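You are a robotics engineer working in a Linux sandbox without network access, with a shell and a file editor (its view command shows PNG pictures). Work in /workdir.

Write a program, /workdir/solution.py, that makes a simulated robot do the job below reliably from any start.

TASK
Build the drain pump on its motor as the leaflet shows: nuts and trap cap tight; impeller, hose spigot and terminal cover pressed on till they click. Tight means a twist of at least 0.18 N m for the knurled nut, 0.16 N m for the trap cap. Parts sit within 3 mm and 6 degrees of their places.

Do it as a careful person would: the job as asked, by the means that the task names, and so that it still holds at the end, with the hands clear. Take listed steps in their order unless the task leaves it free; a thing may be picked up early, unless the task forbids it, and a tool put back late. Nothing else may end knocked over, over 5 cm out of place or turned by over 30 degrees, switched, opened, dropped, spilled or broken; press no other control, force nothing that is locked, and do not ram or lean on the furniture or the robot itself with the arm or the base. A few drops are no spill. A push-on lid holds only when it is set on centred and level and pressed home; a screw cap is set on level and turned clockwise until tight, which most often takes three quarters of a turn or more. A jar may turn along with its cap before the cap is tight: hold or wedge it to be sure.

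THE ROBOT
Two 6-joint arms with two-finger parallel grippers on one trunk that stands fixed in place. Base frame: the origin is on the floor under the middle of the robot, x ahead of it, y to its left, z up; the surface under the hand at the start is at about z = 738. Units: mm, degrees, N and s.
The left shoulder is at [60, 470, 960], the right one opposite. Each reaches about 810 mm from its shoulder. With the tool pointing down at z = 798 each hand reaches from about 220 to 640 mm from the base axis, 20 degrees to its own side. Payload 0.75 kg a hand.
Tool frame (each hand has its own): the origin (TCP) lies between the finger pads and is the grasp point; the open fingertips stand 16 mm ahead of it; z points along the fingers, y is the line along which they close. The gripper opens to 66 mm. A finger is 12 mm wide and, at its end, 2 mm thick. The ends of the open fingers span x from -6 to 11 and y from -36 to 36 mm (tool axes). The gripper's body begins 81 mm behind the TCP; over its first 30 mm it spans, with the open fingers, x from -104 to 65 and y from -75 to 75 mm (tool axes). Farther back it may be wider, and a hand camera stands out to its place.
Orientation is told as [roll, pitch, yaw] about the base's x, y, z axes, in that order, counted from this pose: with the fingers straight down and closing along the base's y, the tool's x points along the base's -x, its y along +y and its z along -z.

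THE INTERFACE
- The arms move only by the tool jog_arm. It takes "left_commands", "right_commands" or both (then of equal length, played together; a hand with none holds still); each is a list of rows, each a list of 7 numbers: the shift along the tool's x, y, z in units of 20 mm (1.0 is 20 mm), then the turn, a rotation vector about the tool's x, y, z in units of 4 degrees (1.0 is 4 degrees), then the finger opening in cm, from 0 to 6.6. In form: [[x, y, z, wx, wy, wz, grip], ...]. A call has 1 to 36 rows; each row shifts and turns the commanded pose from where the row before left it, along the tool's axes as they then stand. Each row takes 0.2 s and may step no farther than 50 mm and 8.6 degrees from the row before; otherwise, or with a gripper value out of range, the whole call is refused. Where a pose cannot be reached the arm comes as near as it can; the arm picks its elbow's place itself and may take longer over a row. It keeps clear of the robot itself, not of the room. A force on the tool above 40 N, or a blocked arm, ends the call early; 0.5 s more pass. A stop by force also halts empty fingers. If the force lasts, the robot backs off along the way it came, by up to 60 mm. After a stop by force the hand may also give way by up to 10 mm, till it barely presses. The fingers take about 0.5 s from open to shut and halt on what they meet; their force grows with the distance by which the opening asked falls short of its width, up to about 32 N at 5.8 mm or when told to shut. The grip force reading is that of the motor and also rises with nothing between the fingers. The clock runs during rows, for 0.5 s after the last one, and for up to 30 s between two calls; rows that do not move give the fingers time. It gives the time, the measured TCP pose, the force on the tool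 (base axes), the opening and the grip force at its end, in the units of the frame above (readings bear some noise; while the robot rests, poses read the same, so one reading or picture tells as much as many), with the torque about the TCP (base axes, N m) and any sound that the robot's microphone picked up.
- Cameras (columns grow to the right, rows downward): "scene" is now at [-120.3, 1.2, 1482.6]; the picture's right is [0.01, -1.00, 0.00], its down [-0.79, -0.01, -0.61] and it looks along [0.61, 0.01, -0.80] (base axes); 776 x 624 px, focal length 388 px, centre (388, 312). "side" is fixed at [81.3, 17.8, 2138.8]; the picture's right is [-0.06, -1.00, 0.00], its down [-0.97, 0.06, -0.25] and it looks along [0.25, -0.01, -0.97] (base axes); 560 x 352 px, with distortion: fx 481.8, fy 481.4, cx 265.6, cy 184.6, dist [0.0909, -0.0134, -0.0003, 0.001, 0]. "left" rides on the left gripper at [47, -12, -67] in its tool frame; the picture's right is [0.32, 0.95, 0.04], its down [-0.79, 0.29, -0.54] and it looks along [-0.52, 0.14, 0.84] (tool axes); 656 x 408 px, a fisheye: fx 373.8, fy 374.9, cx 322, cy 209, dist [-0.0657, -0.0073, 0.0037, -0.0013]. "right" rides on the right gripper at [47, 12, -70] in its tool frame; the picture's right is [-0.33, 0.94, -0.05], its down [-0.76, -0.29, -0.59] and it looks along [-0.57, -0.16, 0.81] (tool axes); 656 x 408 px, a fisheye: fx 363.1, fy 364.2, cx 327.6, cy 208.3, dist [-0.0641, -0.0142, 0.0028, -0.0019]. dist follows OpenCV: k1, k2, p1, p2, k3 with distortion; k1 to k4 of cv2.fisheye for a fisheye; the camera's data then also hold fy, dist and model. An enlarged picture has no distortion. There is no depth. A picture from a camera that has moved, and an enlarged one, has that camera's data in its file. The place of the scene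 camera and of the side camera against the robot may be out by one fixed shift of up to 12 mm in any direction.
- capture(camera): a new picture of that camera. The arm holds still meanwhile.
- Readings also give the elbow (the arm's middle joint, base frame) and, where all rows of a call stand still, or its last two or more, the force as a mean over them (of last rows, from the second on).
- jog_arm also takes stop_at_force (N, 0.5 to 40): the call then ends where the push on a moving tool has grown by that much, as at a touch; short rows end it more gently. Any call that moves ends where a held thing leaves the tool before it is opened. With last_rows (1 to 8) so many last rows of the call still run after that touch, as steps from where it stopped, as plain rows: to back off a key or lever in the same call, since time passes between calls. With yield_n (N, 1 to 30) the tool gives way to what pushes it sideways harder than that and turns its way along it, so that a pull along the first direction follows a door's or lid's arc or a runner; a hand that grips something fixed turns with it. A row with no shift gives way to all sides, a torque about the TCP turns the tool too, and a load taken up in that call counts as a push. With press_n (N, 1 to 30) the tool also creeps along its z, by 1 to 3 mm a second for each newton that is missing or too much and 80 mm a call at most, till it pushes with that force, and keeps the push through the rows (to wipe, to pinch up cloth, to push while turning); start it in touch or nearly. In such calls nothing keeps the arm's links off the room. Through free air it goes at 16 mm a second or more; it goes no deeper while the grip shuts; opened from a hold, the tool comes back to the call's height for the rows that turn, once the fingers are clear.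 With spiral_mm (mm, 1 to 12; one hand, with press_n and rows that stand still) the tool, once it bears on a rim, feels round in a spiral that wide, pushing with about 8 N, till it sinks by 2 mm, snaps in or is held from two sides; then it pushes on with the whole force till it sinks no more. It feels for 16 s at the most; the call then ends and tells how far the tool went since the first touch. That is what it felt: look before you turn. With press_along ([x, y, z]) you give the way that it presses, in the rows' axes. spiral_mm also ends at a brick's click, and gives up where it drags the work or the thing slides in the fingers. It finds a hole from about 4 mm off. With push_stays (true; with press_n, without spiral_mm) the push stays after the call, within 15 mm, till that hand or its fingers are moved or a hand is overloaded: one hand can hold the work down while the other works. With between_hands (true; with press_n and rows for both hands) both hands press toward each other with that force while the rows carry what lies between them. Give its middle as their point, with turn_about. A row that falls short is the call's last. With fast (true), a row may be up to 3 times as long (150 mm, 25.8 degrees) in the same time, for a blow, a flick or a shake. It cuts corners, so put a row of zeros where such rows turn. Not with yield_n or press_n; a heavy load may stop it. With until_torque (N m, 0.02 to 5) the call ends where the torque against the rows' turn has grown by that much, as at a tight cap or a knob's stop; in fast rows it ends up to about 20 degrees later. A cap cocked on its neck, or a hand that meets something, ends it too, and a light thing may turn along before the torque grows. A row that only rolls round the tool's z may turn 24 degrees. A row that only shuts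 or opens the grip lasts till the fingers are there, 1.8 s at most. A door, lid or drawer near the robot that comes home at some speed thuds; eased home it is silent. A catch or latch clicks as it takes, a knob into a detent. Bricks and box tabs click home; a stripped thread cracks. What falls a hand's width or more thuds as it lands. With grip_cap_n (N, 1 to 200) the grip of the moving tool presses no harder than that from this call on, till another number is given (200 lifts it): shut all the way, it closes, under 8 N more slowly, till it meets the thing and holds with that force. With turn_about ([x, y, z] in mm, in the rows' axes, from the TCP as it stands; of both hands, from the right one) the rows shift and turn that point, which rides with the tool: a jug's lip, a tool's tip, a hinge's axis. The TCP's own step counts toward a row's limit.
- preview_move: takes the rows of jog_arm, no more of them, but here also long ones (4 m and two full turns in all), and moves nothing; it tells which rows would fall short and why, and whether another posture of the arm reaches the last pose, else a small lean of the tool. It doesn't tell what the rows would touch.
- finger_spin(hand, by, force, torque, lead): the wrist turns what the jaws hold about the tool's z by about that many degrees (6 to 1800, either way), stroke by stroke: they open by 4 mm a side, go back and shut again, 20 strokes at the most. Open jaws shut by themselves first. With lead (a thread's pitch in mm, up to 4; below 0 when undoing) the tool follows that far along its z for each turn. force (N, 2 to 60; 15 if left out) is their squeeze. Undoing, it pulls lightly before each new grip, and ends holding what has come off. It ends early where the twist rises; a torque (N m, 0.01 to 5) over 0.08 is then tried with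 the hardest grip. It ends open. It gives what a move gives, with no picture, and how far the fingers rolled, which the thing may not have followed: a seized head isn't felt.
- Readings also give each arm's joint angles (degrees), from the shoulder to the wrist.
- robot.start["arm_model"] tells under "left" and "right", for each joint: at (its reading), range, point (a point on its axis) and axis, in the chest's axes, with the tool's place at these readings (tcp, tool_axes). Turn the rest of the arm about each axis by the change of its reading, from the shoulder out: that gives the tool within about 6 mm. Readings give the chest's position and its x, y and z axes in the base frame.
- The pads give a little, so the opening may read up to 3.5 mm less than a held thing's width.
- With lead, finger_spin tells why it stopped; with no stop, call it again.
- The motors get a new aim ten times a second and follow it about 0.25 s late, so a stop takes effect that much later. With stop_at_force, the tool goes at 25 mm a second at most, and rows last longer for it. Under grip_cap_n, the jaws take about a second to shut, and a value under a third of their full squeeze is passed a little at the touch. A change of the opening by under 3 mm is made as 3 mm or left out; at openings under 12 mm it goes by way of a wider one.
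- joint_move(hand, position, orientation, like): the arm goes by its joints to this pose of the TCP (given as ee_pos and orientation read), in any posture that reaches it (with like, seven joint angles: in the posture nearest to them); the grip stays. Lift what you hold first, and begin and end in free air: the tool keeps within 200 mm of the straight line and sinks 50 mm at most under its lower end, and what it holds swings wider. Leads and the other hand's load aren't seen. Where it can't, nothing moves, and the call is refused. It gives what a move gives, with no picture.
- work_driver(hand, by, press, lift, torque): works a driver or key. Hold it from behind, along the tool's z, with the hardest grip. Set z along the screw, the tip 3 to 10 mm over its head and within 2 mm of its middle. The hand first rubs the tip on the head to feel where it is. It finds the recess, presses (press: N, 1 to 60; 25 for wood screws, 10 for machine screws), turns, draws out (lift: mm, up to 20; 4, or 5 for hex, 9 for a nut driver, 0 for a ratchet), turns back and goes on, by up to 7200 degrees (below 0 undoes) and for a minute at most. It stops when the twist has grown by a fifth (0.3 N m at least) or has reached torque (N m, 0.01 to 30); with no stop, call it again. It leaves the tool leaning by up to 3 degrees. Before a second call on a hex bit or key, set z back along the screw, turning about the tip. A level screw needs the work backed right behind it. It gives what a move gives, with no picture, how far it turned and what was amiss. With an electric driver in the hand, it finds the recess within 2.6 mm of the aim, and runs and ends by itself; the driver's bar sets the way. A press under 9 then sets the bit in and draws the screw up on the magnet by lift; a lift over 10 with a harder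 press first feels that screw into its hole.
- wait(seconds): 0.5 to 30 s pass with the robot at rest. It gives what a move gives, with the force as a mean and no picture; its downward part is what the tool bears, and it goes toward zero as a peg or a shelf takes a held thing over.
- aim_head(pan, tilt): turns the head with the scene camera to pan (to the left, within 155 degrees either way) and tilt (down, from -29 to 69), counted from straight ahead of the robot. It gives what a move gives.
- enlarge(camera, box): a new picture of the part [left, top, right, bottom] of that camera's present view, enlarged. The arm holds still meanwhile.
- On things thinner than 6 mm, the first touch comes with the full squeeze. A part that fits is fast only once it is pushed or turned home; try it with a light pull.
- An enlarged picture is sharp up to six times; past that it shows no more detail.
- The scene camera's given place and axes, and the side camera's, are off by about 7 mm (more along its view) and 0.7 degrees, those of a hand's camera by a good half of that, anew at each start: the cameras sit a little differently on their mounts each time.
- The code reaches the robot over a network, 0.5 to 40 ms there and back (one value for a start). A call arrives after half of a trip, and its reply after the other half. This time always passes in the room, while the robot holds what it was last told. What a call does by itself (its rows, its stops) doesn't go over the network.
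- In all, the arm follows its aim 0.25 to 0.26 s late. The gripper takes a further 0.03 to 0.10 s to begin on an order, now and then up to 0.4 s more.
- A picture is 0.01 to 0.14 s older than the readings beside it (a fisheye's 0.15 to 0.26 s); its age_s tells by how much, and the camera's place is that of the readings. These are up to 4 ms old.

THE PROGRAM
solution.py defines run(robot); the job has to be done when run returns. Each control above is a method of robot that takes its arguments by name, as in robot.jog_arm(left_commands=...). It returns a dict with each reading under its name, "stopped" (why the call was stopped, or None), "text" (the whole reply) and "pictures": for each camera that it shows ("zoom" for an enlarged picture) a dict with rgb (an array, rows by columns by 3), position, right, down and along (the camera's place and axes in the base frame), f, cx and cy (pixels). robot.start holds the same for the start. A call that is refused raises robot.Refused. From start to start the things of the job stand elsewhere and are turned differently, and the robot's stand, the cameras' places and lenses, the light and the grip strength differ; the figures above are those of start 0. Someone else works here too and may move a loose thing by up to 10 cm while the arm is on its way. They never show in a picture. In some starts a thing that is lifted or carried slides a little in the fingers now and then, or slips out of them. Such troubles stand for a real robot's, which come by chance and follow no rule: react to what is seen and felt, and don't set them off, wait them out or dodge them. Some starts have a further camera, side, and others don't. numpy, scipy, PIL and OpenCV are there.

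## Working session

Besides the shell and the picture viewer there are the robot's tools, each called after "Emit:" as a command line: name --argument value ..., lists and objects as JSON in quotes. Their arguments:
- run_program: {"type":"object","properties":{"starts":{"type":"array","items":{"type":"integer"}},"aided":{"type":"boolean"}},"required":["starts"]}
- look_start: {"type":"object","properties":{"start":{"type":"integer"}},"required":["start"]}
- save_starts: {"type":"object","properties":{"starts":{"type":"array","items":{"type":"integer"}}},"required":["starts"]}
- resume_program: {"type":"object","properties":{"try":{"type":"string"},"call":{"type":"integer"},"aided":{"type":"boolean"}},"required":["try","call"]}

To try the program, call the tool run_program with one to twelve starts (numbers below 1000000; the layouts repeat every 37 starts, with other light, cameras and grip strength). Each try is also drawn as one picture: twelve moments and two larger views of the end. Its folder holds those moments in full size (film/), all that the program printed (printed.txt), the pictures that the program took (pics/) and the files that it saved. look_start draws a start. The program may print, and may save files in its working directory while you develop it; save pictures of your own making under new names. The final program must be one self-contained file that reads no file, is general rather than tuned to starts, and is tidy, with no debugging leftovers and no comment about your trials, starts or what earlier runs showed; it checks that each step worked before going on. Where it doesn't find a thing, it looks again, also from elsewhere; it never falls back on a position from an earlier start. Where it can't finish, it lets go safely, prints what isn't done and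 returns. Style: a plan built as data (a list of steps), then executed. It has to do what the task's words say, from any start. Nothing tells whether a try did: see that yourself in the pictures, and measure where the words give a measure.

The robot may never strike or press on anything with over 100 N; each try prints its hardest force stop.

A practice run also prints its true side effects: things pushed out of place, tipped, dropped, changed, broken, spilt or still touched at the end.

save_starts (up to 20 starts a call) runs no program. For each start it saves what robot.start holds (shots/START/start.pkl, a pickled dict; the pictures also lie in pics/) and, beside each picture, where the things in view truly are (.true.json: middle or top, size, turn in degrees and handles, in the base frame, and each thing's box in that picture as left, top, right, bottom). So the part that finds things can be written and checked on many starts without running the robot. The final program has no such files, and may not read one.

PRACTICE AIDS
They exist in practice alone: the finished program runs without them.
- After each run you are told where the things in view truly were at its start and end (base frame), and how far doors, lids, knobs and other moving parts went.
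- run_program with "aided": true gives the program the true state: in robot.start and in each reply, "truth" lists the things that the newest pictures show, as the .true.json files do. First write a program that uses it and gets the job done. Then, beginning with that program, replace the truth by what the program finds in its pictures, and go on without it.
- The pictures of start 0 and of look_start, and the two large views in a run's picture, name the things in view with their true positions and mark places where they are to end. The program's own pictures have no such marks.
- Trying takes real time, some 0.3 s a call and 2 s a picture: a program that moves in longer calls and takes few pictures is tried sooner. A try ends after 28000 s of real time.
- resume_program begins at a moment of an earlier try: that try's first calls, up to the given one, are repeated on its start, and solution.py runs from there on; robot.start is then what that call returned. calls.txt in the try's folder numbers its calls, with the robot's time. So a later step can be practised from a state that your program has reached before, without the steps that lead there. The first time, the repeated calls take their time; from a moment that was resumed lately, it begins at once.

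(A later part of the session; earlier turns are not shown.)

View /workdir/tmp/g.png

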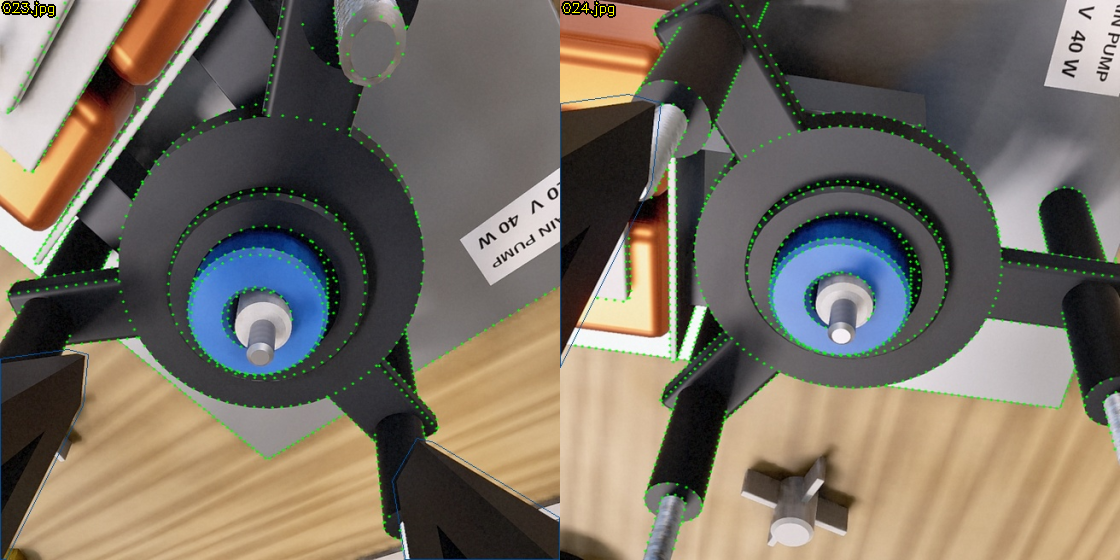

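```bash
cd /workdir && ls && wc -l src/*.py
```

```text
blk.py
blk2.py
build.py
d2.py
dev.py
devtail.py
dims.py
dims2.py
drops.sh
dry.py
ed.py
exp.py
exp10.py
exp11.py
exp12.py
exp13.py
exp14.py
exp15.py
exp16.py
exp2.py
exp20.py
exp21.py
exp22.py
exp23.py
exp24.py
exp25.py
exp3.py
exp30.py
exp31.py
exp4.py
exp5.py
exp6.py
exp7.py
exp8.py
exp9.py
g2.sh
gi.sh
gl.sh
gs.sh
hl.sh
lay.py
lg.sh
m_.py
mont.py
off.py
pic.sh
pics
rng.py
rp.py
runs
s1.py
s2.py
s3.py
s4.py
s5.py
shots
sl.py
solution.py
src
st.sh
start0
sup.py
t1.py
t10.py
t11.py
t12.py
t13.py
t2.py
t20.py
t21.py
t22.py
t3.py
t30.py
t31.py
t32.py
t33.py
t34.py
t4.py
t5.py
t6.py
t7.py
t8.py
t9.py
tmp
tr.sh
vp.sh
    94 src/a_geom.py
   247 src/b_vision.py
   125 src/c_parts.py
    39 src/d_kin.py
    71 src/e_est.py
   221 src/f_arm.py
   134 src/g_world.py
   268 src/g_xfind.py
   211 src/h_plan.py
   812 src/i_job.py
  2222 total
```

```bash
cd /workdir && sed -n 1,420p src/i_job.py
```

```text
# ---------------------------------------------------------------- the job

# Heights are those of the part's foot in the motor's frame. The part is lined up at `hover`, meets its
# mate at `entry`, is lowered by hand to `lowered` and is then brought to its seat by the finish.
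# leans: the angles to the part's axis at which the hand may hold it; yaws: the turns about it, where
# not all will do (a finger has to pass between the impeller's blades).
Step = namedtuple("Step", "part mate site hover entry lowered seat leans finish torque pitch yaws", defaults=(None, 0, 0, None))
PLAN = [
    Step("magnet rotor", "motor", AXIS, 70, 54, 19, 17, (0, 15, 28), None),
    Step("shaft seal", "magnet rotor", AXIS, 92, 72, 56, 50.3, (0, 15), None),
    Step("impeller", "magnet rotor", AXIS, 97, 81, 72.5, 71, (0,), "click"),
    Step("gasket ring", "motor", AXIS, 106, 68, 57.5, 54, (0,), None, yaws=(0, 90, 180, 270)),
    Step("housing", "motor", AXIS, 97, 79, 54.3, 54.3, (0, 15, 28, 40, 50), None),
    *[Step("knurled nut", "motor", stud, 133, 115, 108.3, 102.3, (0,), "screw", 0.18, 1.0) for stud in STUDS],
    Step("check valve", "housing", OUTLET, 124, 108, 95.5, 92.3, (0, 15, 28), None),
    Step("hose spigot", "housing", OUTLET, 128, 108, 94, 92.3, (0,), "click"),
    Step("coin strainer", "housing", AXIS, 146, 130, 103.3, 102.3, (0, 15, 28), None),
    Step("trap cap", "housing", AXIS, 150, 130, 124.3, 118.3, (0,), "screw", 0.16, 4.0),
    Step("terminal cover", "motor", TERMINALS, 76, 52, 47, 45.7, (0, 12, 20, -12, -20), "click"),
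]
STROKE, TRIES, RING_GRIP = 160, 7, Grip(7.3, 58)


class Job:
    def __init__(self, robot):
        self.robot, self.belief = robot, Belief()
        self.bench = Bench(self.belief)
        self.arms = [Arm(robot, self.belief, side) for side in ("left", "right")]
        self.head, self.planner, self.motor = Head(robot, self.belief), Planner(self.bench, self.arms), self.bench.motor
        self.parked, self.ruled_out, self.twists = set(), [], {}

    # ---- moving about

    def load(self, arm):
        return next((thing for thing in self.bench.things if thing.parent is arm), None)

    def nearer(self, place):
        return min(self.arms, key=lambda arm: norm((place - arm.shoulder)[:2]))

    def park(self, arm):
        if arm not in self.parked:
            arm.follow(self.planner.way(arm, arm.parking, self.load(arm)))
            self.parked.add(arm)

    def travel(self, arm, target):
        for other in self.arms:
            if other is not arm or arm.adrift:
                self.park(other)
        if arm in self.parked:
            # A stop of either arm leaves the commanded pose unknown.
            arm.home()
            self.parked.remove(arm)
        arm.trim *= 0.4
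        try:
            way = self.planner.way(arm, target, self.load(arm))
        except Trouble:
            # Tall things may bar the direct way.
            arm.follow(self.planner.way(arm, arm.parking, self.load(arm)))
            way = self.planner.way(arm, target, self.load(arm))
        arm.follow(way)

    def look_at(self, arm, thing, margin=14):
        model = thing.kind.model
        size = math.hypot(model.radius, model.height / 2) + margin
        return arm.look(thing.middle(), np.clip(math.atan(size / norm(thing.middle() - arm.camera()[:3, 3])) / DEG, 17, 33))

    def calibrate(self, arm):
        """Learns the arm's errors from pictures of its fingers and of the motor."""
        for yaw, back, height, lean in ((0, 110, 210, 10), (-65, 90, 200, 10), (-140, 40, 210, 20), (0, 160, 190, 28), (65, 90, 230, 15), (140, 40, 210, 20)):
            place = self.motor.pose()[:3, 3]
            out = heading(place - arm.shoulder)
            axes = rot(-toward(out + 90 * DEG) * lean * DEG) @ rot(Z * (out + yaw * DEG)) @ FINGERS_DOWN
            self.travel(arm, arm.raised(pose(place - back * toward(out), axes), place[2] + height))
            if back == 110:
                self.see_fingers(arm)
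            self.bench.see(arm, self.look_at(arm, self.motor), self.motor)

    def see_fingers(self, arm):
        view, fingers = arm.look(apply(arm.pose(), PINCH), 33), finger_edges(arm.width)
        view.free[:] = 1
        fit = view.find(fingers, inv(arm.mount()), spread_about(arm.mount(), 4, 0.3))
        log("fingers", fit.support, untwist(arm.mount() @ fit.pose))  # dev
        if fit.support > 0.6:
            self.belief.update(lambda: inv(arm.mount()), arm.keys[2:], fit, 150)

    # ---- looking for things

    def survey(self):
        for arm in self.arms:
            self.park(arm)
        chart = take_stock(self.bench, self.head, self.head.look(), self.ruled_out)
        self.bench.clutter, self.bench.ground = chart.clutter(), chart.ground()

    def look_down(self, place, height=210):
        """Takes stock with the nearer hand's camera from above this place."""
        arm, place = self.nearer(place), np.r_[place[:2], self.bench.top]
        self.travel(arm, arm.raised(pose(place, rot(Z * heading(place - arm.shoulder)) @ FINGERS_DOWN), place[2] + height))
        arm.grip(arm.WIDE)
        before = {thing: thing.pose()[:3, 3] for thing in self.bench.things}
        take_stock(self.bench, arm, arm.look(place, 33))
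        self.ruled_out += [(thing.kind, foot) for thing, foot in before.items() if thing not in self.bench.things]

    def search(self, kinds):
        """Looks over the table with the hand cameras for as long as a thing of these kinds is missing."""
        for arm, kind in itertools.product(self.arms, kinds):
            if kind.model is GASKET and self.bench.missing(kind) and self.ring_clings(arm):
                self.wipe(arm, Thing(kind, self.bench))
        for place in [(300, 150), (300, -150), (540, -150), (540, 150), (500, 430), (290, 430), (290, -430), (500, -430)]:
            if any(map(self.bench.missing, kinds)):
                self.look_down(np.array([*place, 0]))
        if any(map(self.bench.missing, kinds)):
            self.search_shadow(kinds)

    def search_shadow(self, kinds):
        """Looks along the foot of the robot's stand, where things show by their edges more than by their colours."""
        charts = {}
        for y in (380, 130, -130, -380):
            arm = self.nearer(y * Y)
            axes = rot(Y * 30 * DEG) @ rot(-Z * arm.sign * 18 * DEG) @ FINGERS_DOWN
            self.travel(arm, pose((280, y, self.bench.top + 270), axes) @ pose(-arm.mount()[:3, 3]))
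            arm.grip(arm.WIDE)
            charts[y] = take_stock(self.bench, arm, arm.look((215, y, self.bench.top), 33))
        for kind in filter(self.bench.missing, kinds):
            sightings = [found for y, chart in charts.items() for found in chart.by_edges(kind, list(itertools.product((193, 215), range(y - 140, y + 141, 20))))]
            support, where = max(sightings, key=lambda found: found[0], default=(0, None))
            log("shadow", kind.name, [(round(s, 2), w[:2, 3].round(), round(tilt(w))) for s, w in sorted(sightings, key=lambda f: -f[0])[:5]])  # dev
            if support > 0.42:
                self.bench.things.append(Thing(kind, self.bench))
                self.bench.rest(self.bench.things[-1], where, 3, 5)

    def confirm(self, kind):
        """Checks from near by on a thing that is hard to tell from the table."""
        for _ in range(3):
            found = [thing for thing in self.bench.things if thing.kind is kind]
            for thing in found:
                self.look_down(thing.middle())
            if all(thing in self.bench.things for thing in found):
                return
            self.survey()
            self.search([kind])

    # ---- taking and setting down

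    def straddle(self, thing, hold, where):
        """Looks at a thing from just above and lowers the open fingers for a hold on the pose `where()`."""
        arm, kind, grasp = hold.arm, thing.kind, self.planner.grasp(hold)
        width = self.planner.width(kind, hold)
        log("take", kind.name, arm.side, hold.lean, hold.yaw, hold.grip[:])  # dev
        above = Z * max(28.0, thing.cloud()[:, 2].max() + 14 - apply(where() @ grasp, 16 * Z)[2]) + thing.loose * leeway(where() @ grasp)
        self.travel(arm, arm.raised(shifted(where() @ grasp, above + 8 * Z), 0))
        arm.grip(width + 30)
        view = self.look_at(arm, thing)
        for play, rock in ((1.5, 0), (4, 0), (1, 1.5)):
            thing.loosen((play, play, rock), (rock, rock, 1.5 * play))
            if self.bench.see(arm, view, thing):
                break
        else:
            if thing.loose:
                self.bench.things.remove(thing)
            raise Trouble(f"the {kind.name} is not where it was")
        if kind.model is COVER and thing.loose:
            self.check_face(arm, view, thing)
        target = where() @ grasp
        near = apply(inv(target), self.bench.obstacles(thing))
        gaps = (12,) if kind.model is GASKET else (18, 12)
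        arm.opening = next((min(width + gap, arm.WIDE) for gap in gaps if hand_room(near, width + gap) > 4), min(width + 8, arm.WIDE))
        arm.settle(shifted(target, above - 8 * Z), 1.0)
        if norm((arm.pose() - target)[:3, 3] - above + 8 * Z) > 8:
            raise Trouble(f"the hand does not get to the {kind.name}")
        arm.move(target, 6.0)
        log("  at", untwist(inv(target) @ arm.pose())[:3])  # dev
        arm.settle(target, 0.7 if kind.model is GASKET else 2.0)
        if kind.model is GASKET and tilt(thing.pose()) < 18:
            # The ring's wall rolls away under fingertips that are not right down on the ground.
            arm.press(3)
            arm.relax()
            log("  down", untwist(inv(target) @ arm.pose())[:3])  # dev

    def check_face(self, arm, view, thing):
        """Tells from near by on which of its four long faces the cover lies."""
        axes = thing.pose()[:3, :3]
        self.bench.see_among(arm, view, thing, [self.planner.resting(thing, thing.middle()[:2], axes @ rot(X * roll * DEG)) for roll in YAWS[::6]])
        if thing.pose()[:3, 2] @ axes[:, 2] < 0.7:
            raise Trouble(f"the {thing.kind.name} lies on another face")

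    def take(self, thing, hold, offset=np.eye(4)):
        arm, kind, width = hold.arm, thing.kind, self.planner.width(thing.kind, hold)
        arm.clicked = False
        self.straddle(thing, hold, lambda: thing.pose() @ offset)
        arm.grip(width - hold.grip.dent * self.bench.scale if hold.grip.dent else 0, kind.squeeze)
        for _ in range(4):
            log("  width", arm.width, width, arm.reply[arm.side + "_finger_force"])  # dev
            if not hold.grip.dent or arm.width < width - 1.1:
                break
            arm.grip(width + 6, kind.squeeze)
            arm.grip(width - hold.grip.dent * self.bench.scale, kind.squeeze)
        if abs(arm.width + hold.grip.dent + 1 - width) > 5:
            raise Trouble(f"the fingers did not close on the {kind.name}")

    def pick(self, thing, hold, play=1.0):
        """Takes a part and lifts it; False if it had to be put down again."""
        arm, from_table = hold.arm, thing.loose
        self.planner.tried.append(thing.pose() @ self.planner.grasp(hold))
        self.take(thing, hold)
        if from_table:
            thing.origin = arm.pose(), thing.pose()
        held = inv(arm.pose()) @ thing.pose()
        held[1, 3] -= apply(held @ self.planner.grasp(hold), PINCH)[1]
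        if hold.grip.dent:
            held = held @ upright((0, 0, 0), hold.yaw * DEG)
        thing.put(arm, arm.pose() @ held, (1.2, 0.5, 1.2), (1.5, 3, 1.5) if hold.lean >= 0 else (1, 0.5, 1.5))
        if hold.grip.aside:
            thing.loosen((3, 1.5, 4), 8)
        elif hold.grip.cant or thing.kind.model is COVER and hold.yaw % 90:
            thing.loosen(2, 6)
        elif thing.kind.model is IMPELLER:
            thing.loosen(0, 12 * np.abs(held[:3, 2]))
        arm.holding = arm.width
        if thing.kind.model is GASKET and from_table and not self.try_hold(arm, thing, play):
            return False
        arm.lift(25, 4.0)
        return True

    def hangs_well(self, arm, thing, play=1.0):
        """Whether the ring has neither swivelled nor ridden up in the fingers, and droops but little."""
        tool, where = thing.origin
        moved = (inv(arm.pose()) @ thing.pose() - inv(tool) @ where)[:3, 3]
        log("  hangs", moved)  # dev
        return (np.abs(moved - 4.5 * Z) < play * np.array([3.0, 3.5, 3.5])).all()

    def try_hold(self, arm, thing, play):
        """Shakes the ring just over the table, and puts it down again unless it hangs well."""
        tool, where = thing.origin
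        with contextlib.suppress(Trouble):
            arm.lift(18, 4.0)
            arm.shake(9)
            self.check_load(arm)
            # A wall that is pinched flat clings to the finger afterwards.
            if self.hangs_well(arm, thing, play) and arm.holding > 1.3:
                return True
        arm.move(shifted(tool, 7 * Z), 4.0)
        arm.grip(arm.width + 12)
        self.bench.rest(thing, where, 5, 4)
        arm.lift(15, 4.0)
        arm.shake()
        return False

    def ring_clings(self, arm):
        """Whether the ring has stayed on a fingertip."""
        self.park(arm)
        arm.grip(14)
        tips = apply(inv(arm.mount()), list(itertools.product(range(8, 20, 2), range(-19, 20, 2), [14])))
        log("  red", arm.look(apply(arm.pose(), PINCH), 33).red(tips))  # dev
        return arm.look(apply(arm.pose(), PINCH), 33).red(tips) > 0.03

    def wipe(self, arm, ring):
        """Leans the hand both ways just over a free place, so that the table twists the ring off the finger."""
        self.bench.rest(ring, arm.parking, 0, 0)
        obstacles, ways = self.bench.obstacles(), []
        for spot in np.vstack(self.planner.spots(ring, obstacles)):
            where = pose((*spot, self.bench.top + 1.5))
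            holds = self.planner.holds(ring.kind, where, ring.kind.waist, (30, -30), obstacles, YAWS[::2])
            pairs = [(hold, hold._replace(lean=-hold.lean)) for hold in holds if hold.arm is arm and hold._replace(lean=-hold.lean) in holds]
            ways += [(sum(map(holds.get, pair)), [where @ self.planner.grasp(hold) for hold in pair]) for pair in pairs]
        if not ways:
            raise Trouble("no room to wipe the ring off the finger")
        tools = min(ways, key=lambda way: way[0])[1]
        self.planner.tried += tools
        self.travel(arm, shifted(tools[0], 25 * Z))
        for tool in tools:
            arm.move(shifted(tool, 25 * Z))
            arm.move(tool, 4.0)
            arm.lift(22, 6.0)
        self.bench.fallen.append(ring.kind)
        self.look_down(tools[0][:3, 3], 170)

    def check_load(self, arm, view=None):
        """Measures how the part sits in the fingers."""
        thing = self.load(arm)
        view = view or self.look_at(arm, thing, 8)
        # Seen along its axis, a part does not show how it has swivelled.
        aslant = norm(np.cross(unit(thing.middle() - arm.camera()[:3, 3]), thing.pose()[:3, 2])) > 0.37
        for play in (1, 4):
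            thing.loosen(play * np.array([0.8, 0.2, 0.8]), play * np.array([0.5, 2, 0.5]) * (aslant or play > 1 or thing.kind.model is GASKET))
            if self.bench.see(arm, view, thing):
                log("  held", (inv(arm.pose()) @ thing.pose())[:3, 3], (inv(arm.pose()) @ thing.pose())[:3, 2] / DEG)  # dev
                return
        raise Trouble(f"the {thing.kind.name} is not in the hand as it was")

    def tool_for(self, arm, goal, near):
        """The tool pose, close to `near`, that brings the held part to the goal."""
        thing = self.load(arm)
        held = inv(arm.pose()) @ thing.pose()
        if thing.kind.model is GASKET:
            # However it hangs, the ring swings level about the fingertips when it is let go.
            level = turned(near @ held, turn_between((near @ held)[:3, 2], goal[:3, 2]), apply(near, 16 * Z))
            return shifted(near, (goal - level)[:3, 3])
        r = (inv(goal) @ near @ held)[:3, :3]
        spin = math.atan2(r[1, 0] - r[0, 1], r[0, 0] + r[1, 1])
        if thing.kind.period:
            spin -= wrap(spin, thing.kind.period * DEG)
        tool = goal @ upright((0, 0, 0), spin) @ inv(held)
        q = arm.joints_for(shifted(tool, 15 * Z))
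        if q is None or hand_room(apply(inv(forward(q, arm.shoulder)), STAND + 15 * Z), arm.WIDE) < 7:
            return shifted(near, (goal - near @ held)[:3, 3])
        return tool

    def hop(self, thing, remaining, keep_out=None):
        """Moves a part to a better place on the table."""
        for _ in range(TRIES):
            pick, goal, place = self.planner.first_hop(thing, remaining, keep_out)
            log("hop", thing.kind.name, thing.middle(), goal[:3, 3], goal[:3, 2], place[1:])  # dev
            if self.pick(thing, pick, 1.7):
                break
        else:
            raise Trouble(f"the {thing.kind.name} does not hang well")
        arm, near = pick.arm, goal @ self.planner.grasp(place)
        goal = goal @ upright((0, 0, 0), (place.yaw - pick.yaw) * DEG)
        self.travel(arm, arm.raised(shifted(near, 66 * Z), 0))
        if Chart(self.bench, arm.look(goal[:3, 3], 33), arm.camera()).taken(thing.cloud(goal)):
            self.planner.tried.append(near)
            raise Trouble(f"something lies where the {thing.kind.name} was to go")
        arm.move(shifted(near, 22 * Z))
        self.check_load(arm)
        target = self.tool_for(arm, goal, near)
        arm.settle(shifted(target, 7 * Z), 1.5)
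        arm.move(shifted(target, (2 if thing.kind.model is GASKET else -1.5) * Z), 2.5)
        where = thing.pose()
        where = turned(where, turn_between(where[:3, 2], goal[:3, 2]), thing.middle())
        arm.relax()
        arm.grip(arm.width + 16)
        self.bench.rest(thing, shifted(where, Z * (goal[2, 3] - where[2, 3])), 2.5, 4)
        arm.lift(thing.cloud()[:, 2].max() - arm.pose()[2, 3] + 30)
        if thing.kind.model is GASKET:
            arm.shake()

    # ---- arranging the bench

    def draw(self, pull):
        """Pulls the motor by its post straight toward the shoulder, the only way in which the arm is stiff."""
        arm, goal = pull.hold.arm, pull.stage
        self.take(self.motor, pull.hold, pull.post)
        foot, start = (self.motor.pose() @ pull.post)[:3, 3], apply(arm.pose(), PINCH)
        way = unit((arm.shoulder - foot) * (1, 1, 0))
        try:
            arm.move(shifted(arm.pose(), way * norm((goal @ pull.post)[:3, 3] - foot)), 5.0, 4 * way)
        except Trouble as trouble:
            print(f"The pull ended early: {trouble}.")
        log("  pulled", apply(arm.pose(), PINCH) - start, (goal @ pull.post)[:3, 3] - foot, arm.reply[arm.side + "_wrist_force"], arm.width, heading(goal[:, 0]) / DEG, heading(self.motor.pose()[:, 0]) / DEG)  # dev
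        arm.relax()
        arm.grip(arm.width + 16)
        self.bench.rest(self.motor, shifted(goal, (foot + apply(arm.pose(), PINCH) - start - (goal @ pull.post)[:3, 3]) * (1, 1, 0)), 7, 6)
        arm.lift(75)
        self.survey()
        log("  motor", self.motor.pose()[:3, 3], heading(self.motor.pose()[:, 0]) / DEG)  # dev

    def bring_near(self, steps):
        """Draws the motor within reach for these steps, after moving aside the parts that lie in its way."""
        sites = [step.site for step in steps]
        for _ in range(12):
            if self.planner.shortfall(self.motor.pose(), sites) <= 0:
                return
            pull = self.planner.pull(sites)
            if pull.in_the_way:
                self.set_aside(min(pull.in_the_way, key=lambda thing: norm(thing.middle() - pull.hold.arm.shoulder)), pull.goal, pull.swept)
            else:
                self.draw(pull)
        raise Trouble("the motor does not come within reach")

    def set_aside(self, thing, motor_pose, swept=()):
        """Moves a part well clear of where the pump is built, if possible within the nearer hand's upright reach."""
        shoulder = self.nearer(motor_pose[:3, 3]).shoulder
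        ring = [motor_pose[:3, 3] + radius * toward(angle) for radius in (90, 135) for angle in np.arange(0, 6.3, 0.15)]
        self.hop(thing, lambda where: 12 * (norm((where[:3, 3] - shoulder)[:2]) > UPRIGHT_REACH), np.array([*ring, *swept]))

    def clear_stand(self):
        """Brings out the parts at the foot of the robot's stand while a hand has room to lean in."""
        for thing in [thing for thing in self.bench.things if thing.loose and thing.kind.waist and thing.middle()[0] < 212]:
            if self.planner.carry_holds(thing.kind, thing.pose(), self.bench.obstacles(thing)):
                self.set_aside(thing, self.motor.pose())

    def make_room(self, steps):
        """Moves the parts that the growing pump would shield from the hands."""
        pump, shielded = [], []
        for step in steps:
            kind = KINDS[step.part]
            for thing in self.bench.things:
                if thing.kind is kind and thing.loose and pump and norm(thing.middle() - self.motor.middle()) < 230:
                    holds = self.planner.holds(kind, thing.pose(), kind.waist, CARRY_LEANS, np.vstack([self.bench.obstacles(thing), *pump]))
                    if min(holds.values(), default=math.inf) > 7:
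                        shielded.append(thing)
            if step.seat + kind.model.height > MOTOR.height:
                pump.append(apply(self.seat(step), kind.model.cloud * self.bench.scale))
        for thing in dict.fromkeys(shielded):
            self.set_aside(thing, self.motor.pose())

    # ---- fetching a part for its seat

    def seat_holds(self, step, grip=None):
        kind = KINDS[step.part]
        seat = self.seat(step)
        obstacles = self.bench.obstacles(*[thing for thing in self.bench.things if not thing.step and thing is not self.motor])
        obstacles = obstacles[(np.hypot(*(obstacles - seat[:3, 3])[:, :2].T) > 34) & (obstacles[:, 2] > seat[2, 3] + kind.pinch.height)]
        holds = self.planner.holds(kind, seat, grip or kind.pinch, step.leans, obstacles, step.yaws)
        # Where the hand leans back, the part hides its seat from the camera.
        return {hold: effort + 3 * (hold.lean < 0) for hold, effort in holds.items()}

    def fitted(self, name):
        return next((thing for thing in self.bench.things if thing.kind.name == name and thing.step), None)

    def seat(self, step, height=None):
        """The pose of the part's foot on its way in, in line with its mate."""
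        scale, site, mate = self.bench.scale, np.array([*step.site, 0.0]), self.fitted(step.mate)
        if mate:
            site = apply(inv(self.motor.pose()) @ mate.pose(), scale * (site + Z * (step.entry - mate.step.seat))) / scale
        return self.motor.pose() @ pose(scale * np.r_[site[:2], step.seat if height is None else height])

    def fetch(self, step):
```

```bash
cd /workdir && sed -n 420,812p src/i_job.py
```

```text
    def fetch(self, step):
        """Takes a part for this step in a hold that suits its seat. Gives that hold."""
        kind, goals = KINDS[step.part], self.seat_holds(step)
        if not goals:
            raise Trouble(f"the seat of the {kind.name} is out of reach")

        def ways(thing, where):
            picks = self.planner.holds(kind, where, kind.pinch._replace(cant=0), {hold.lean for hold in goals}, self.bench.obstacles(thing))
            return self.planner.matches({hold: effort for hold, effort in picks.items() if effort < 9}, goals, kind.period)

        for _ in range(9):
            loose = [thing for thing in self.bench.things if thing.kind is kind and thing.parent is self.bench]
            if not loose:
                raise Trouble(f"no {kind.name} in sight")
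            direct = [(*way, thing) for thing in loose for way in ways(thing, thing.pose())]
            if direct:
                _, pick, place, thing = min(direct, key=lambda way: way[0])
                if self.pick(thing, pick):
                    return place
            else:
                thing = min(loose, key=lambda thing: min(norm(thing.middle() - hold.arm.shoulder) for hold in goals))
                self.hop(thing, lambda where: min([math.inf] + [way[0] for way in ways(thing, where)]))
        raise Trouble(f"the {kind.name} could not be taken")

    # ---- fitting

    def see_pump(self, arm, view):
        housing = self.fitted("housing")
        if housing:
            housing.loosen((0.4, 0.4, 0.1), (0.1, 0.1, 0.4))
        # The housing hardly shows how it is turned, so it stands in for the motor only where it hides it.
        hidden = housing and self.bench.match(arm, view, self.motor, False).count < 70
        # At the table's edge the motor may rock.
        for play, rock in ((0.7, 0), (5, 0), (1, 1.5)):
            self.motor.loosen((play, play, rock), (rock, rock, 0.6 * play))
            if self.bench.see(arm, view, housing if hidden else self.motor):
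                if housing and not hidden:
                    self.bench.see(arm, view, housing)
                return
        raise Trouble("the motor is not where it was")

    def gap(self, step, thing):
        """Where a part's foot is against its seat."""
        return apply(inv(self.seat(step)), thing.pose()[:3, 3])

    def line_up(self, step, hold, height, within, aside):
        """Looks at the held part and at the pump, and brings the part in line at this height."""
        arm = hold.arm
        view = arm.look(self.seat(step, step.entry)[:3, 3], 33)
        self.check_load(arm, view)
        if self.load(arm).kind.model is GASKET and height == step.hover and not self.hangs_well(arm, self.load(arm), 1.25):
            raise Trouble(f"the {step.part} has slipped in the fingers")
        self.see_pump(arm, view)
        target = self.tool_for(arm, self.seat(step, height) @ pose(aside), self.seat(step) @ self.planner.grasp(hold))
        if arm.pose()[2, 3] > target[2, 3] + 10:
            arm.move(target, 5.0)
        arm.settle(target, within, (inv(arm.pose()) @ self.load(arm).pose())[:3, 3])

    def lower(self, step, arm, aside):
        """Lowers the held part with a light push; False if it catches on its mate."""
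        thing = self.load(arm)
        target = self.tool_for(arm, self.seat(step, step.lowered) @ pose(aside), arm.pose())
        if thing.kind.model is GASKET:
            # The ring stays down in any case: on the way back up it could catch under the impeller.
            with contextlib.suppress(Trouble):
                arm.move(target, 2.0)
            log("  lowered", self.gap(step, thing), (arm.pose() - target)[2, 3])  # dev
            return True
        arm.move(target, 2.0)
        for push in (3, 6, 0):
            short = (apply(arm.pose(), PINCH) - apply(target, PINCH))[2] / self.bench.scale
            log("  lowered", self.gap(step, thing), short)  # dev
            if short < 1.5 or not push:
                return arm.clicked or short < 0.5 * min(step.entry - step.lowered, 10) + 0.55 * step.pitch
            arm.press(push)

    def insert(self, step, hold):
        """Brings the held part onto its mate. After a miss it aims a little to the other side."""
        arm, aside = hold.arm, np.zeros(3)
        self.travel(arm, arm.raised(self.seat(step, step.hover + 6) @ self.planner.grasp(hold), 0))
        self.line_up(step, hold, step.hover, 1.2, aside)
        for _ in range(9):
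            self.line_up(step, hold, step.entry + 4, 0.6, aside)
            if self.lower(step, arm, aside):
                return
            aside = np.clip(aside - (0.5, 0.5, 0) * self.gap(step, self.load(arm)), -1.5, 1.5)
            # The part may still slip in and click, and would then lift the pump with it.
            arm.relax()
            if not arm.clicked:
                arm.move(self.tool_for(arm, self.seat(step, step.entry + 8), arm.pose()), 3.0)
            if arm.clicked:
                return
        raise Trouble(f"the {step.part} does not go in")

    def click(self, step, hold, thing):
        """Presses harder and harder until the part is heard to snap, unless the hand sinks past the seat."""
        arm = hold.arm
        lowest = arm.pose()[2, 3] - self.gap(step, thing)[2] - 5
        with contextlib.suppress(Trouble):
            for push in range(4, 31, 2):
                if not arm.clicked and arm.pose()[2, 3] > lowest:
                    arm.press(push)
                    log("  push", push, apply(inv(self.seat(step)) @ arm.pose(), PINCH), arm.reply[arm.side + "_wrist_force"], arm.pose()[2, 3] - lowest)  # dev
        if arm.clicked:
            return self.note_click(thing)
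        if arm.pose()[2, 3] > lowest:
            self.leave(step, thing)
        raise Trouble(f"the {step.part} does not click")

    def note_click(self, thing):
        """Notes that a part which is made to click is now fast on the pump."""
        for step in PLAN:
            if (step.part, step.finish) == (thing.kind.name, "click"):
                self.leave(step, thing)
                thing.step = step

    def screw(self, step, hold, thing):
        """Runs the part down stroke by stroke, then turns it in small steps until the wrist feels it tight."""
        thing.put(self.motor, self.seat(step) @ pose(Z * self.gap(step, thing)[2]), (0.6, 0.6, 1.5), (1.5, 1.5, 0.1))
        arm, idle = hold.arm, []
        for stroke in range(12):
            if stroke or arm.aim[5] > 100 * DEG or tilt(arm.pose()) < 174:
                self.regrip(step, arm, thing)
            arm.press(2)
            free = min(360 * (self.gap(step, thing)[2] - 1.3) / step.pitch, STROKE - arm.aim[5] / DEG)
            if free > 20 and thing.kind.model is NUT:
                arm.roll(free)
                idle.append(arm.torque())
            firm = []
            while arm.aim[5] < (STROKE - 4) * DEG and len(firm) < 14:
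                arm.roll(min(3.5 if firm else 14, STROKE - arm.aim[5] / DEG))
                twist_now = arm.torque() - np.median(idle + [0.04, 0.04])
                firm = firm + [twist_now] if twist_now > 0.055 else []
                idle += [] if firm else [arm.torque()]
                if firm: log("  twist", arm.q[5] / DEG, twist_now, apply(inv(self.seat(step)) @ arm.pose(), PINCH))  # dev
                if len(firm) > 1 and np.mean(firm[-2:]) > step.torque + 0.075:
                    self.twists[step] = np.mean(firm[-2:])
                    return
        raise Trouble(f"the {step.part} does not get tight")

    def regrip(self, step, arm, thing):
        """Opens the fingers, winds the wrist back and takes the part again, in line with its thread."""
        arm.relax()
        arm.grip(arm.width + 8)
        thing.loosen((0.2, 0.2, 1.5 * step.pitch), (0.5, 0.5, 0))
        for within in (2.5, 1.4):
            view = self.look_at(arm, thing, 45)
            self.see_pump(arm, view)
            if not self.bench.see(arm, view, thing):
                raise Trouble(f"the {step.part} is not on its thread")
            tool = turned(arm.pose(), turn_between(arm.pose()[:3, 2], -Z), apply(arm.pose(), PINCH))
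            miss = apply(self.seat(step), Z * (self.gap(step, thing)[2] + thing.kind.pinch.height)) - apply(tool, PINCH)
            log("  regrip", self.gap(step, thing), thing.pose()[:2, 2] / DEG, miss)  # dev
            if norm(miss * (1, 1, 0.55)) > within:
                arm.move(shifted(tool, miss + 3 * Z))
                arm.settle(shifted(tool, miss), 1.0)
            if within > 2:
                arm.roll(-STROKE - arm.aim[5] / DEG)
        arm.grip(0)
        if abs(arm.width + 1 - thing.kind.pinch.width * self.bench.scale) > 3:
            raise Trouble(f"the fingers did not close on the {step.part}")

    def leave(self, step, thing):
        """Notes that the part now rides on the motor, about on its seat."""
        play = 2.5 if thing.kind.pinch.dent else 1.0
        thing.put(self.motor, self.seat(step) @ upright((0, 0, 0), self.spin(thing)), (play, play, 3), 2)

    def spin(self, thing):
        return heading((inv(self.motor.pose()) @ thing.pose())[:3, 0])

    def let_go(self, step, arm, thing):
        self.leave(step, thing)
        if thing.kind.model is GASKET and arm.width < 6:
            # The hand gives way outward, or the finger inside the ring would rub on the impeller and lift it.
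            out = toward(heading((arm.pose() - thing.pose())[:, 3]))
            arm.grip(arm.width + 5.5)
            arm.opening = 12.5
            arm.move(shifted(arm.pose(), 2.5 * out + 4 * Z), 1.2)
            arm.move(arm.raised(shifted(arm.pose(), 10 * out + 32 * Z), 0), 4.0)
        else:
            arm.relax()
            arm.grip(arm.width + 13)
            arm.lift(self.bench.scale * (thing.kind.model.height - thing.kind.pinch.height) + 32, 5.0)

    def inspect(self, step, arm, thing):
        """Looks at the part from two sides; True if it sits on its seat."""
        seen, intact, fresh = [], [], arm in self.parked
        for yaw in (-40, 50):
            if fresh or seen:
                out = heading(thing.middle() - arm.shoulder) + yaw * DEG * (1 if fresh else np.sign(-arm.q[5]))
                self.travel(arm, arm.raised(pose(thing.middle() - 55 * toward(out), rot(Z * out) @ FINGERS_DOWN), self.crest() + 32))
            arm.grip(arm.WIDE)
            view = self.look_at(arm, thing, 45)
            self.see_pump(arm, view)
            intact.append(thing.kind.model is not GASKET or self.stays(arm, view, self.fitted("impeller")))
            seen.append(self.bench.see(arm, view, thing, 0.5 if thing.kind.model is GASKET else 0.33)
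                        or self.bench.see_among(arm, view, thing, self.mishaps(step, thing)))
            log("  seated", seen[-1], self.gap(step, thing), tilt(thing.pose()))  # dev
        if not any(intact):
            raise Trouble("the rotor has come out")
        if not any(seen):
            self.lose(thing)
        gap = self.gap(step, thing)
        return norm(gap[:2]) < (1.9 if thing.kind.model is GASKET else 4) and abs(gap[2]) < 2.5 and tilt(thing.pose()) < 5.5

    def stays(self, arm, view, thing):
        """Whether a fitted part that is free to turn still shows on its seat."""
        seat = self.seat(thing.step)
        return (self.bench.see_among(arm, view, thing, [seat @ upright((0, 0, 0), yaw * DEG) for yaw in range(0, thing.kind.period, 15)])
                and norm(self.gap(thing.step, thing)) < 5)

    def mishaps(self, step, thing):
        """The poses in which a part may have come to rest: on its seat, stuck above it, or propped up at one side."""
        seat, radius = self.seat(step) @ upright((0, 0, 0), self.spin(thing)), thing.kind.model.radius * self.bench.scale
        stuck = [shifted(seat, Z * height) for height in np.arange(0, step.hover - step.seat - 15, 7)]
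        return stuck + [turned(seat, toward((yaw - 90) * DEG) * tip * DEG, seat[:3, 3] - radius * toward(yaw * DEG)) for tip in (15, 30) for yaw in YAWS[::3]]

    def lose(self, thing):
        """Looks on the table for a part that does not show on the pump."""
        self.bench.things.remove(thing)
        self.bench.fallen.append(thing.kind)
        self.survey()
        self.search([thing.kind])
        if self.bench.missing(thing.kind):
            self.bench.things.append(thing)
        raise Trouble(f"the {thing.kind.name} does not show on its seat")

    def crest(self):
        return max(thing.cloud()[:, 2].max() for thing in self.bench.things if self.motor in (thing, thing.parent))

    def mend(self, step, thing):
        """Has another go at a part that is on its mate but not home. Gives the hold."""
        kind = thing.kind
        holds = self.seat_holds(step, RING_GRIP if kind.model is GASKET else None)
        hold = min(holds, key=holds.get)
        arm, own = hold.arm, hold._replace(yaw=hold.yaw - (self.spin(thing) - wrap(self.spin(thing), (kind.period or 1) * DEG)) / DEG)
        log("mend", step.part, self.gap(step, thing), hold.yaw)  # dev
        if kind.model is GASKET:
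            with contextlib.suppress(Slip):
                self.slide_ring(step, hold, thing)
        elif kind.model is SEAL:
            self.straddle(thing, own._replace(grip=Grip(kind.model.height + 9, 2)), thing.pose)
            arm.press(3)
            # A seal that is propped on the rim of its bore is rubbed toward its low side.
            arm.move(shifted(arm.pose(), 2.5 * toward(heading(thing.pose()[:, 2]))), 1.0, -4 * Z)
            arm.press(6)
        elif step.finish:
            self.take(thing, own)
            getattr(self, step.finish)(step, hold, thing)
        else:
            self.pick(thing, own)
            self.insert(step, hold)
        return hold

    def slide_ring(self, step, hold, thing):
        """Takes a ring that is perched on its collar from outside, and slides it until it drops on."""
        def gap():
            return (thing.pose() - self.seat(step))[:3, 3] * (1, 1, 0)

        arm, grasp = hold.arm, self.planner.grasp(hold)
        across = min(abs(gap() @ (self.seat(step) @ grasp)[:3, 0]) / 6, 1)
        # Taken a little beyond its middle, the ring can only slip toward its seat.
        self.straddle(thing, hold, lambda: shifted(self.seat(step), gap() + 2.5 * across * unit(gap())))
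        # Across the line of closing it has to be lifted, or its dented sides would jam on the collar.
        arm.grip(self.planner.width(thing.kind, hold) - 5 - 3 * across, thing.kind.squeeze)
        arm.lift(4 * across, 1.5)
        goal = target = shifted(self.seat(step) @ grasp, (1.5 + 2.5 * across) * Z - 0.6 * unit(gap()))
        for _ in range(3):
            arm.move(target, 1.5)
            target = shifted(target, 0.6 * (apply(goal, PINCH) - apply(arm.pose(), PINCH)))
            log("  slid", apply(inv(self.seat(step)) @ arm.pose(), PINCH) - apply(inv(self.seat(step)) @ goal, PINCH))  # dev

    def fit(self, step):
        """Carries out one step, going on with a part that an earlier attempt left on its mate."""
        if any(thing.step == step for thing in self.bench.things):
            return
        if not self.seat_holds(step):
            self.bring_near(PLAN[PLAN.index(step):])
        kind = KINDS[step.part]
        self.search([kind])
        if self.bench.missing(kind) and kind in self.bench.fallen:
            # What has slipped from the fingers may have dropped onto its mate.
            self.bench.things.append(Thing(kind, self.bench))
            self.bench.things[-1].put(self.motor, self.seat(step), (1.5, 1.5, 3), 2)
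        thing = next((thing for thing in self.bench.things if thing.parent is self.motor and not thing.step), None)
        if thing:
            self.inspect(step, self.nearer(thing.middle()), thing)
        for _ in range(3):
            if thing and tilt(thing.pose()) > 18:
                self.set_aside(thing, self.motor.pose())
                thing = None
            if thing:
                hold = self.mend(step, thing)
            else:
                hold = self.fetch(step)
                thing = self.load(hold.arm)
                self.insert(step, hold)
                if step.finish:
                    getattr(self, step.finish)(step, hold, thing)
            self.let_go(step, hold.arm, thing)
            good = self.inspect(step, hold.arm, thing) or step.finish == "click"
            truth_report(self, step)  # dev
            if good:
                thing.step = step
                return
        raise Trouble(f"the {step.part} is not on its seat")

    # ---- getting going, and going on after trouble

    def prepare(self):
        for arm in self.arms:
            arm.home()
            self.parked.add(arm)
        self.survey()
        for arm in self.arms:
            self.calibrate(arm)
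        self.search(KINDS.values())
        self.confirm(KINDS["rotor block"])

    def arrange(self):
        self.clear_stand()
        self.bring_near(PLAN)
        self.make_room(PLAN)

    def stand_down(self):
        """Puts back what is still held, and parks both hands. Gives the places where they were."""
        places = []
        for arm in [arm for arm in self.arms if arm not in self.parked]:
            places.append(arm.pose()[:3, 3])
            arm.relax()
            if arm.clicked and self.load(arm):
                self.note_click(self.load(arm))
            thing = self.load(arm)
            if thing and arm.width > arm.holding - 3.5:
                tool, where = thing.origin
                arm.lift(50, 5.0)
                self.travel(arm, shifted(tool, 20 * Z + leeway(tool)))
                # Rubber cannot be felt in the fingers, so they keep above a ring that may have stayed behind.
                arm.move(shifted(tool, 10 * Z * (thing.kind.model in RUBBER)), 2.5)
                arm.relax()
                self.bench.rest(thing, where, 3, 4)
            elif thing:
                self.bench.things.remove(thing)
            if thing:
                self.bench.fallen.append(thing.kind)
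            if arm.opening < arm.width + 3:
                arm.grip(arm.width + 12)
            arm.lift(50, 6.0)
            if 0 < arm.holding < 5:
                arm.shake()
            self.park(arm)
        return places

    def attempt(self, action, *arguments):
        """Does something; after trouble it parks, looks where everything is, and tries again."""
        self.planner.tried.clear()
        self.ruled_out.clear()
        for failures in range(TRIES):
            try:
                if failures and action != self.stand_down:
                    places = self.stand_down()
                    self.survey()
                    for place in places:
                        self.look_down(place, 170)
                return action(*arguments)
            except (Trouble, self.robot.Refused, ValueError) as trouble:
                print(f"Trouble: {trouble}.")
                log("TROUBLE", trouble if isinstance(trouble, Trouble) else traceback.format_exc(limit=-3)); truth_moves(self)  # dev
        raise Trouble("too many attempts have failed")

    def work(self, plan):
        """Executes the plan. Gives the steps that are not done."""
        left = list(plan)
        try:
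            self.attempt(self.prepare)
            checkpoint(self, "p")  # dev
            self.attempt(self.arrange)
            while left:
                checkpoint(self, len(plan) - len(left))  # dev
                self.attempt(self.fit, left[0])
                left.pop(0)
        except Trouble as trouble:
            print(f"Giving up: {trouble}.")
        with contextlib.suppress(Trouble):
            self.attempt(self.stand_down)
        return left


def run(robot):
    job = Job(robot)
    left = job.work(PLAN)
    print("Tightened: " + (", ".join(f"{step.part} {twist:.2f} N m" for step, twist in job.twists.items()) or "nothing"))
    print("Not fitted: " + ", ".join(step.part for step in left) if left else "The pump is built.")
```

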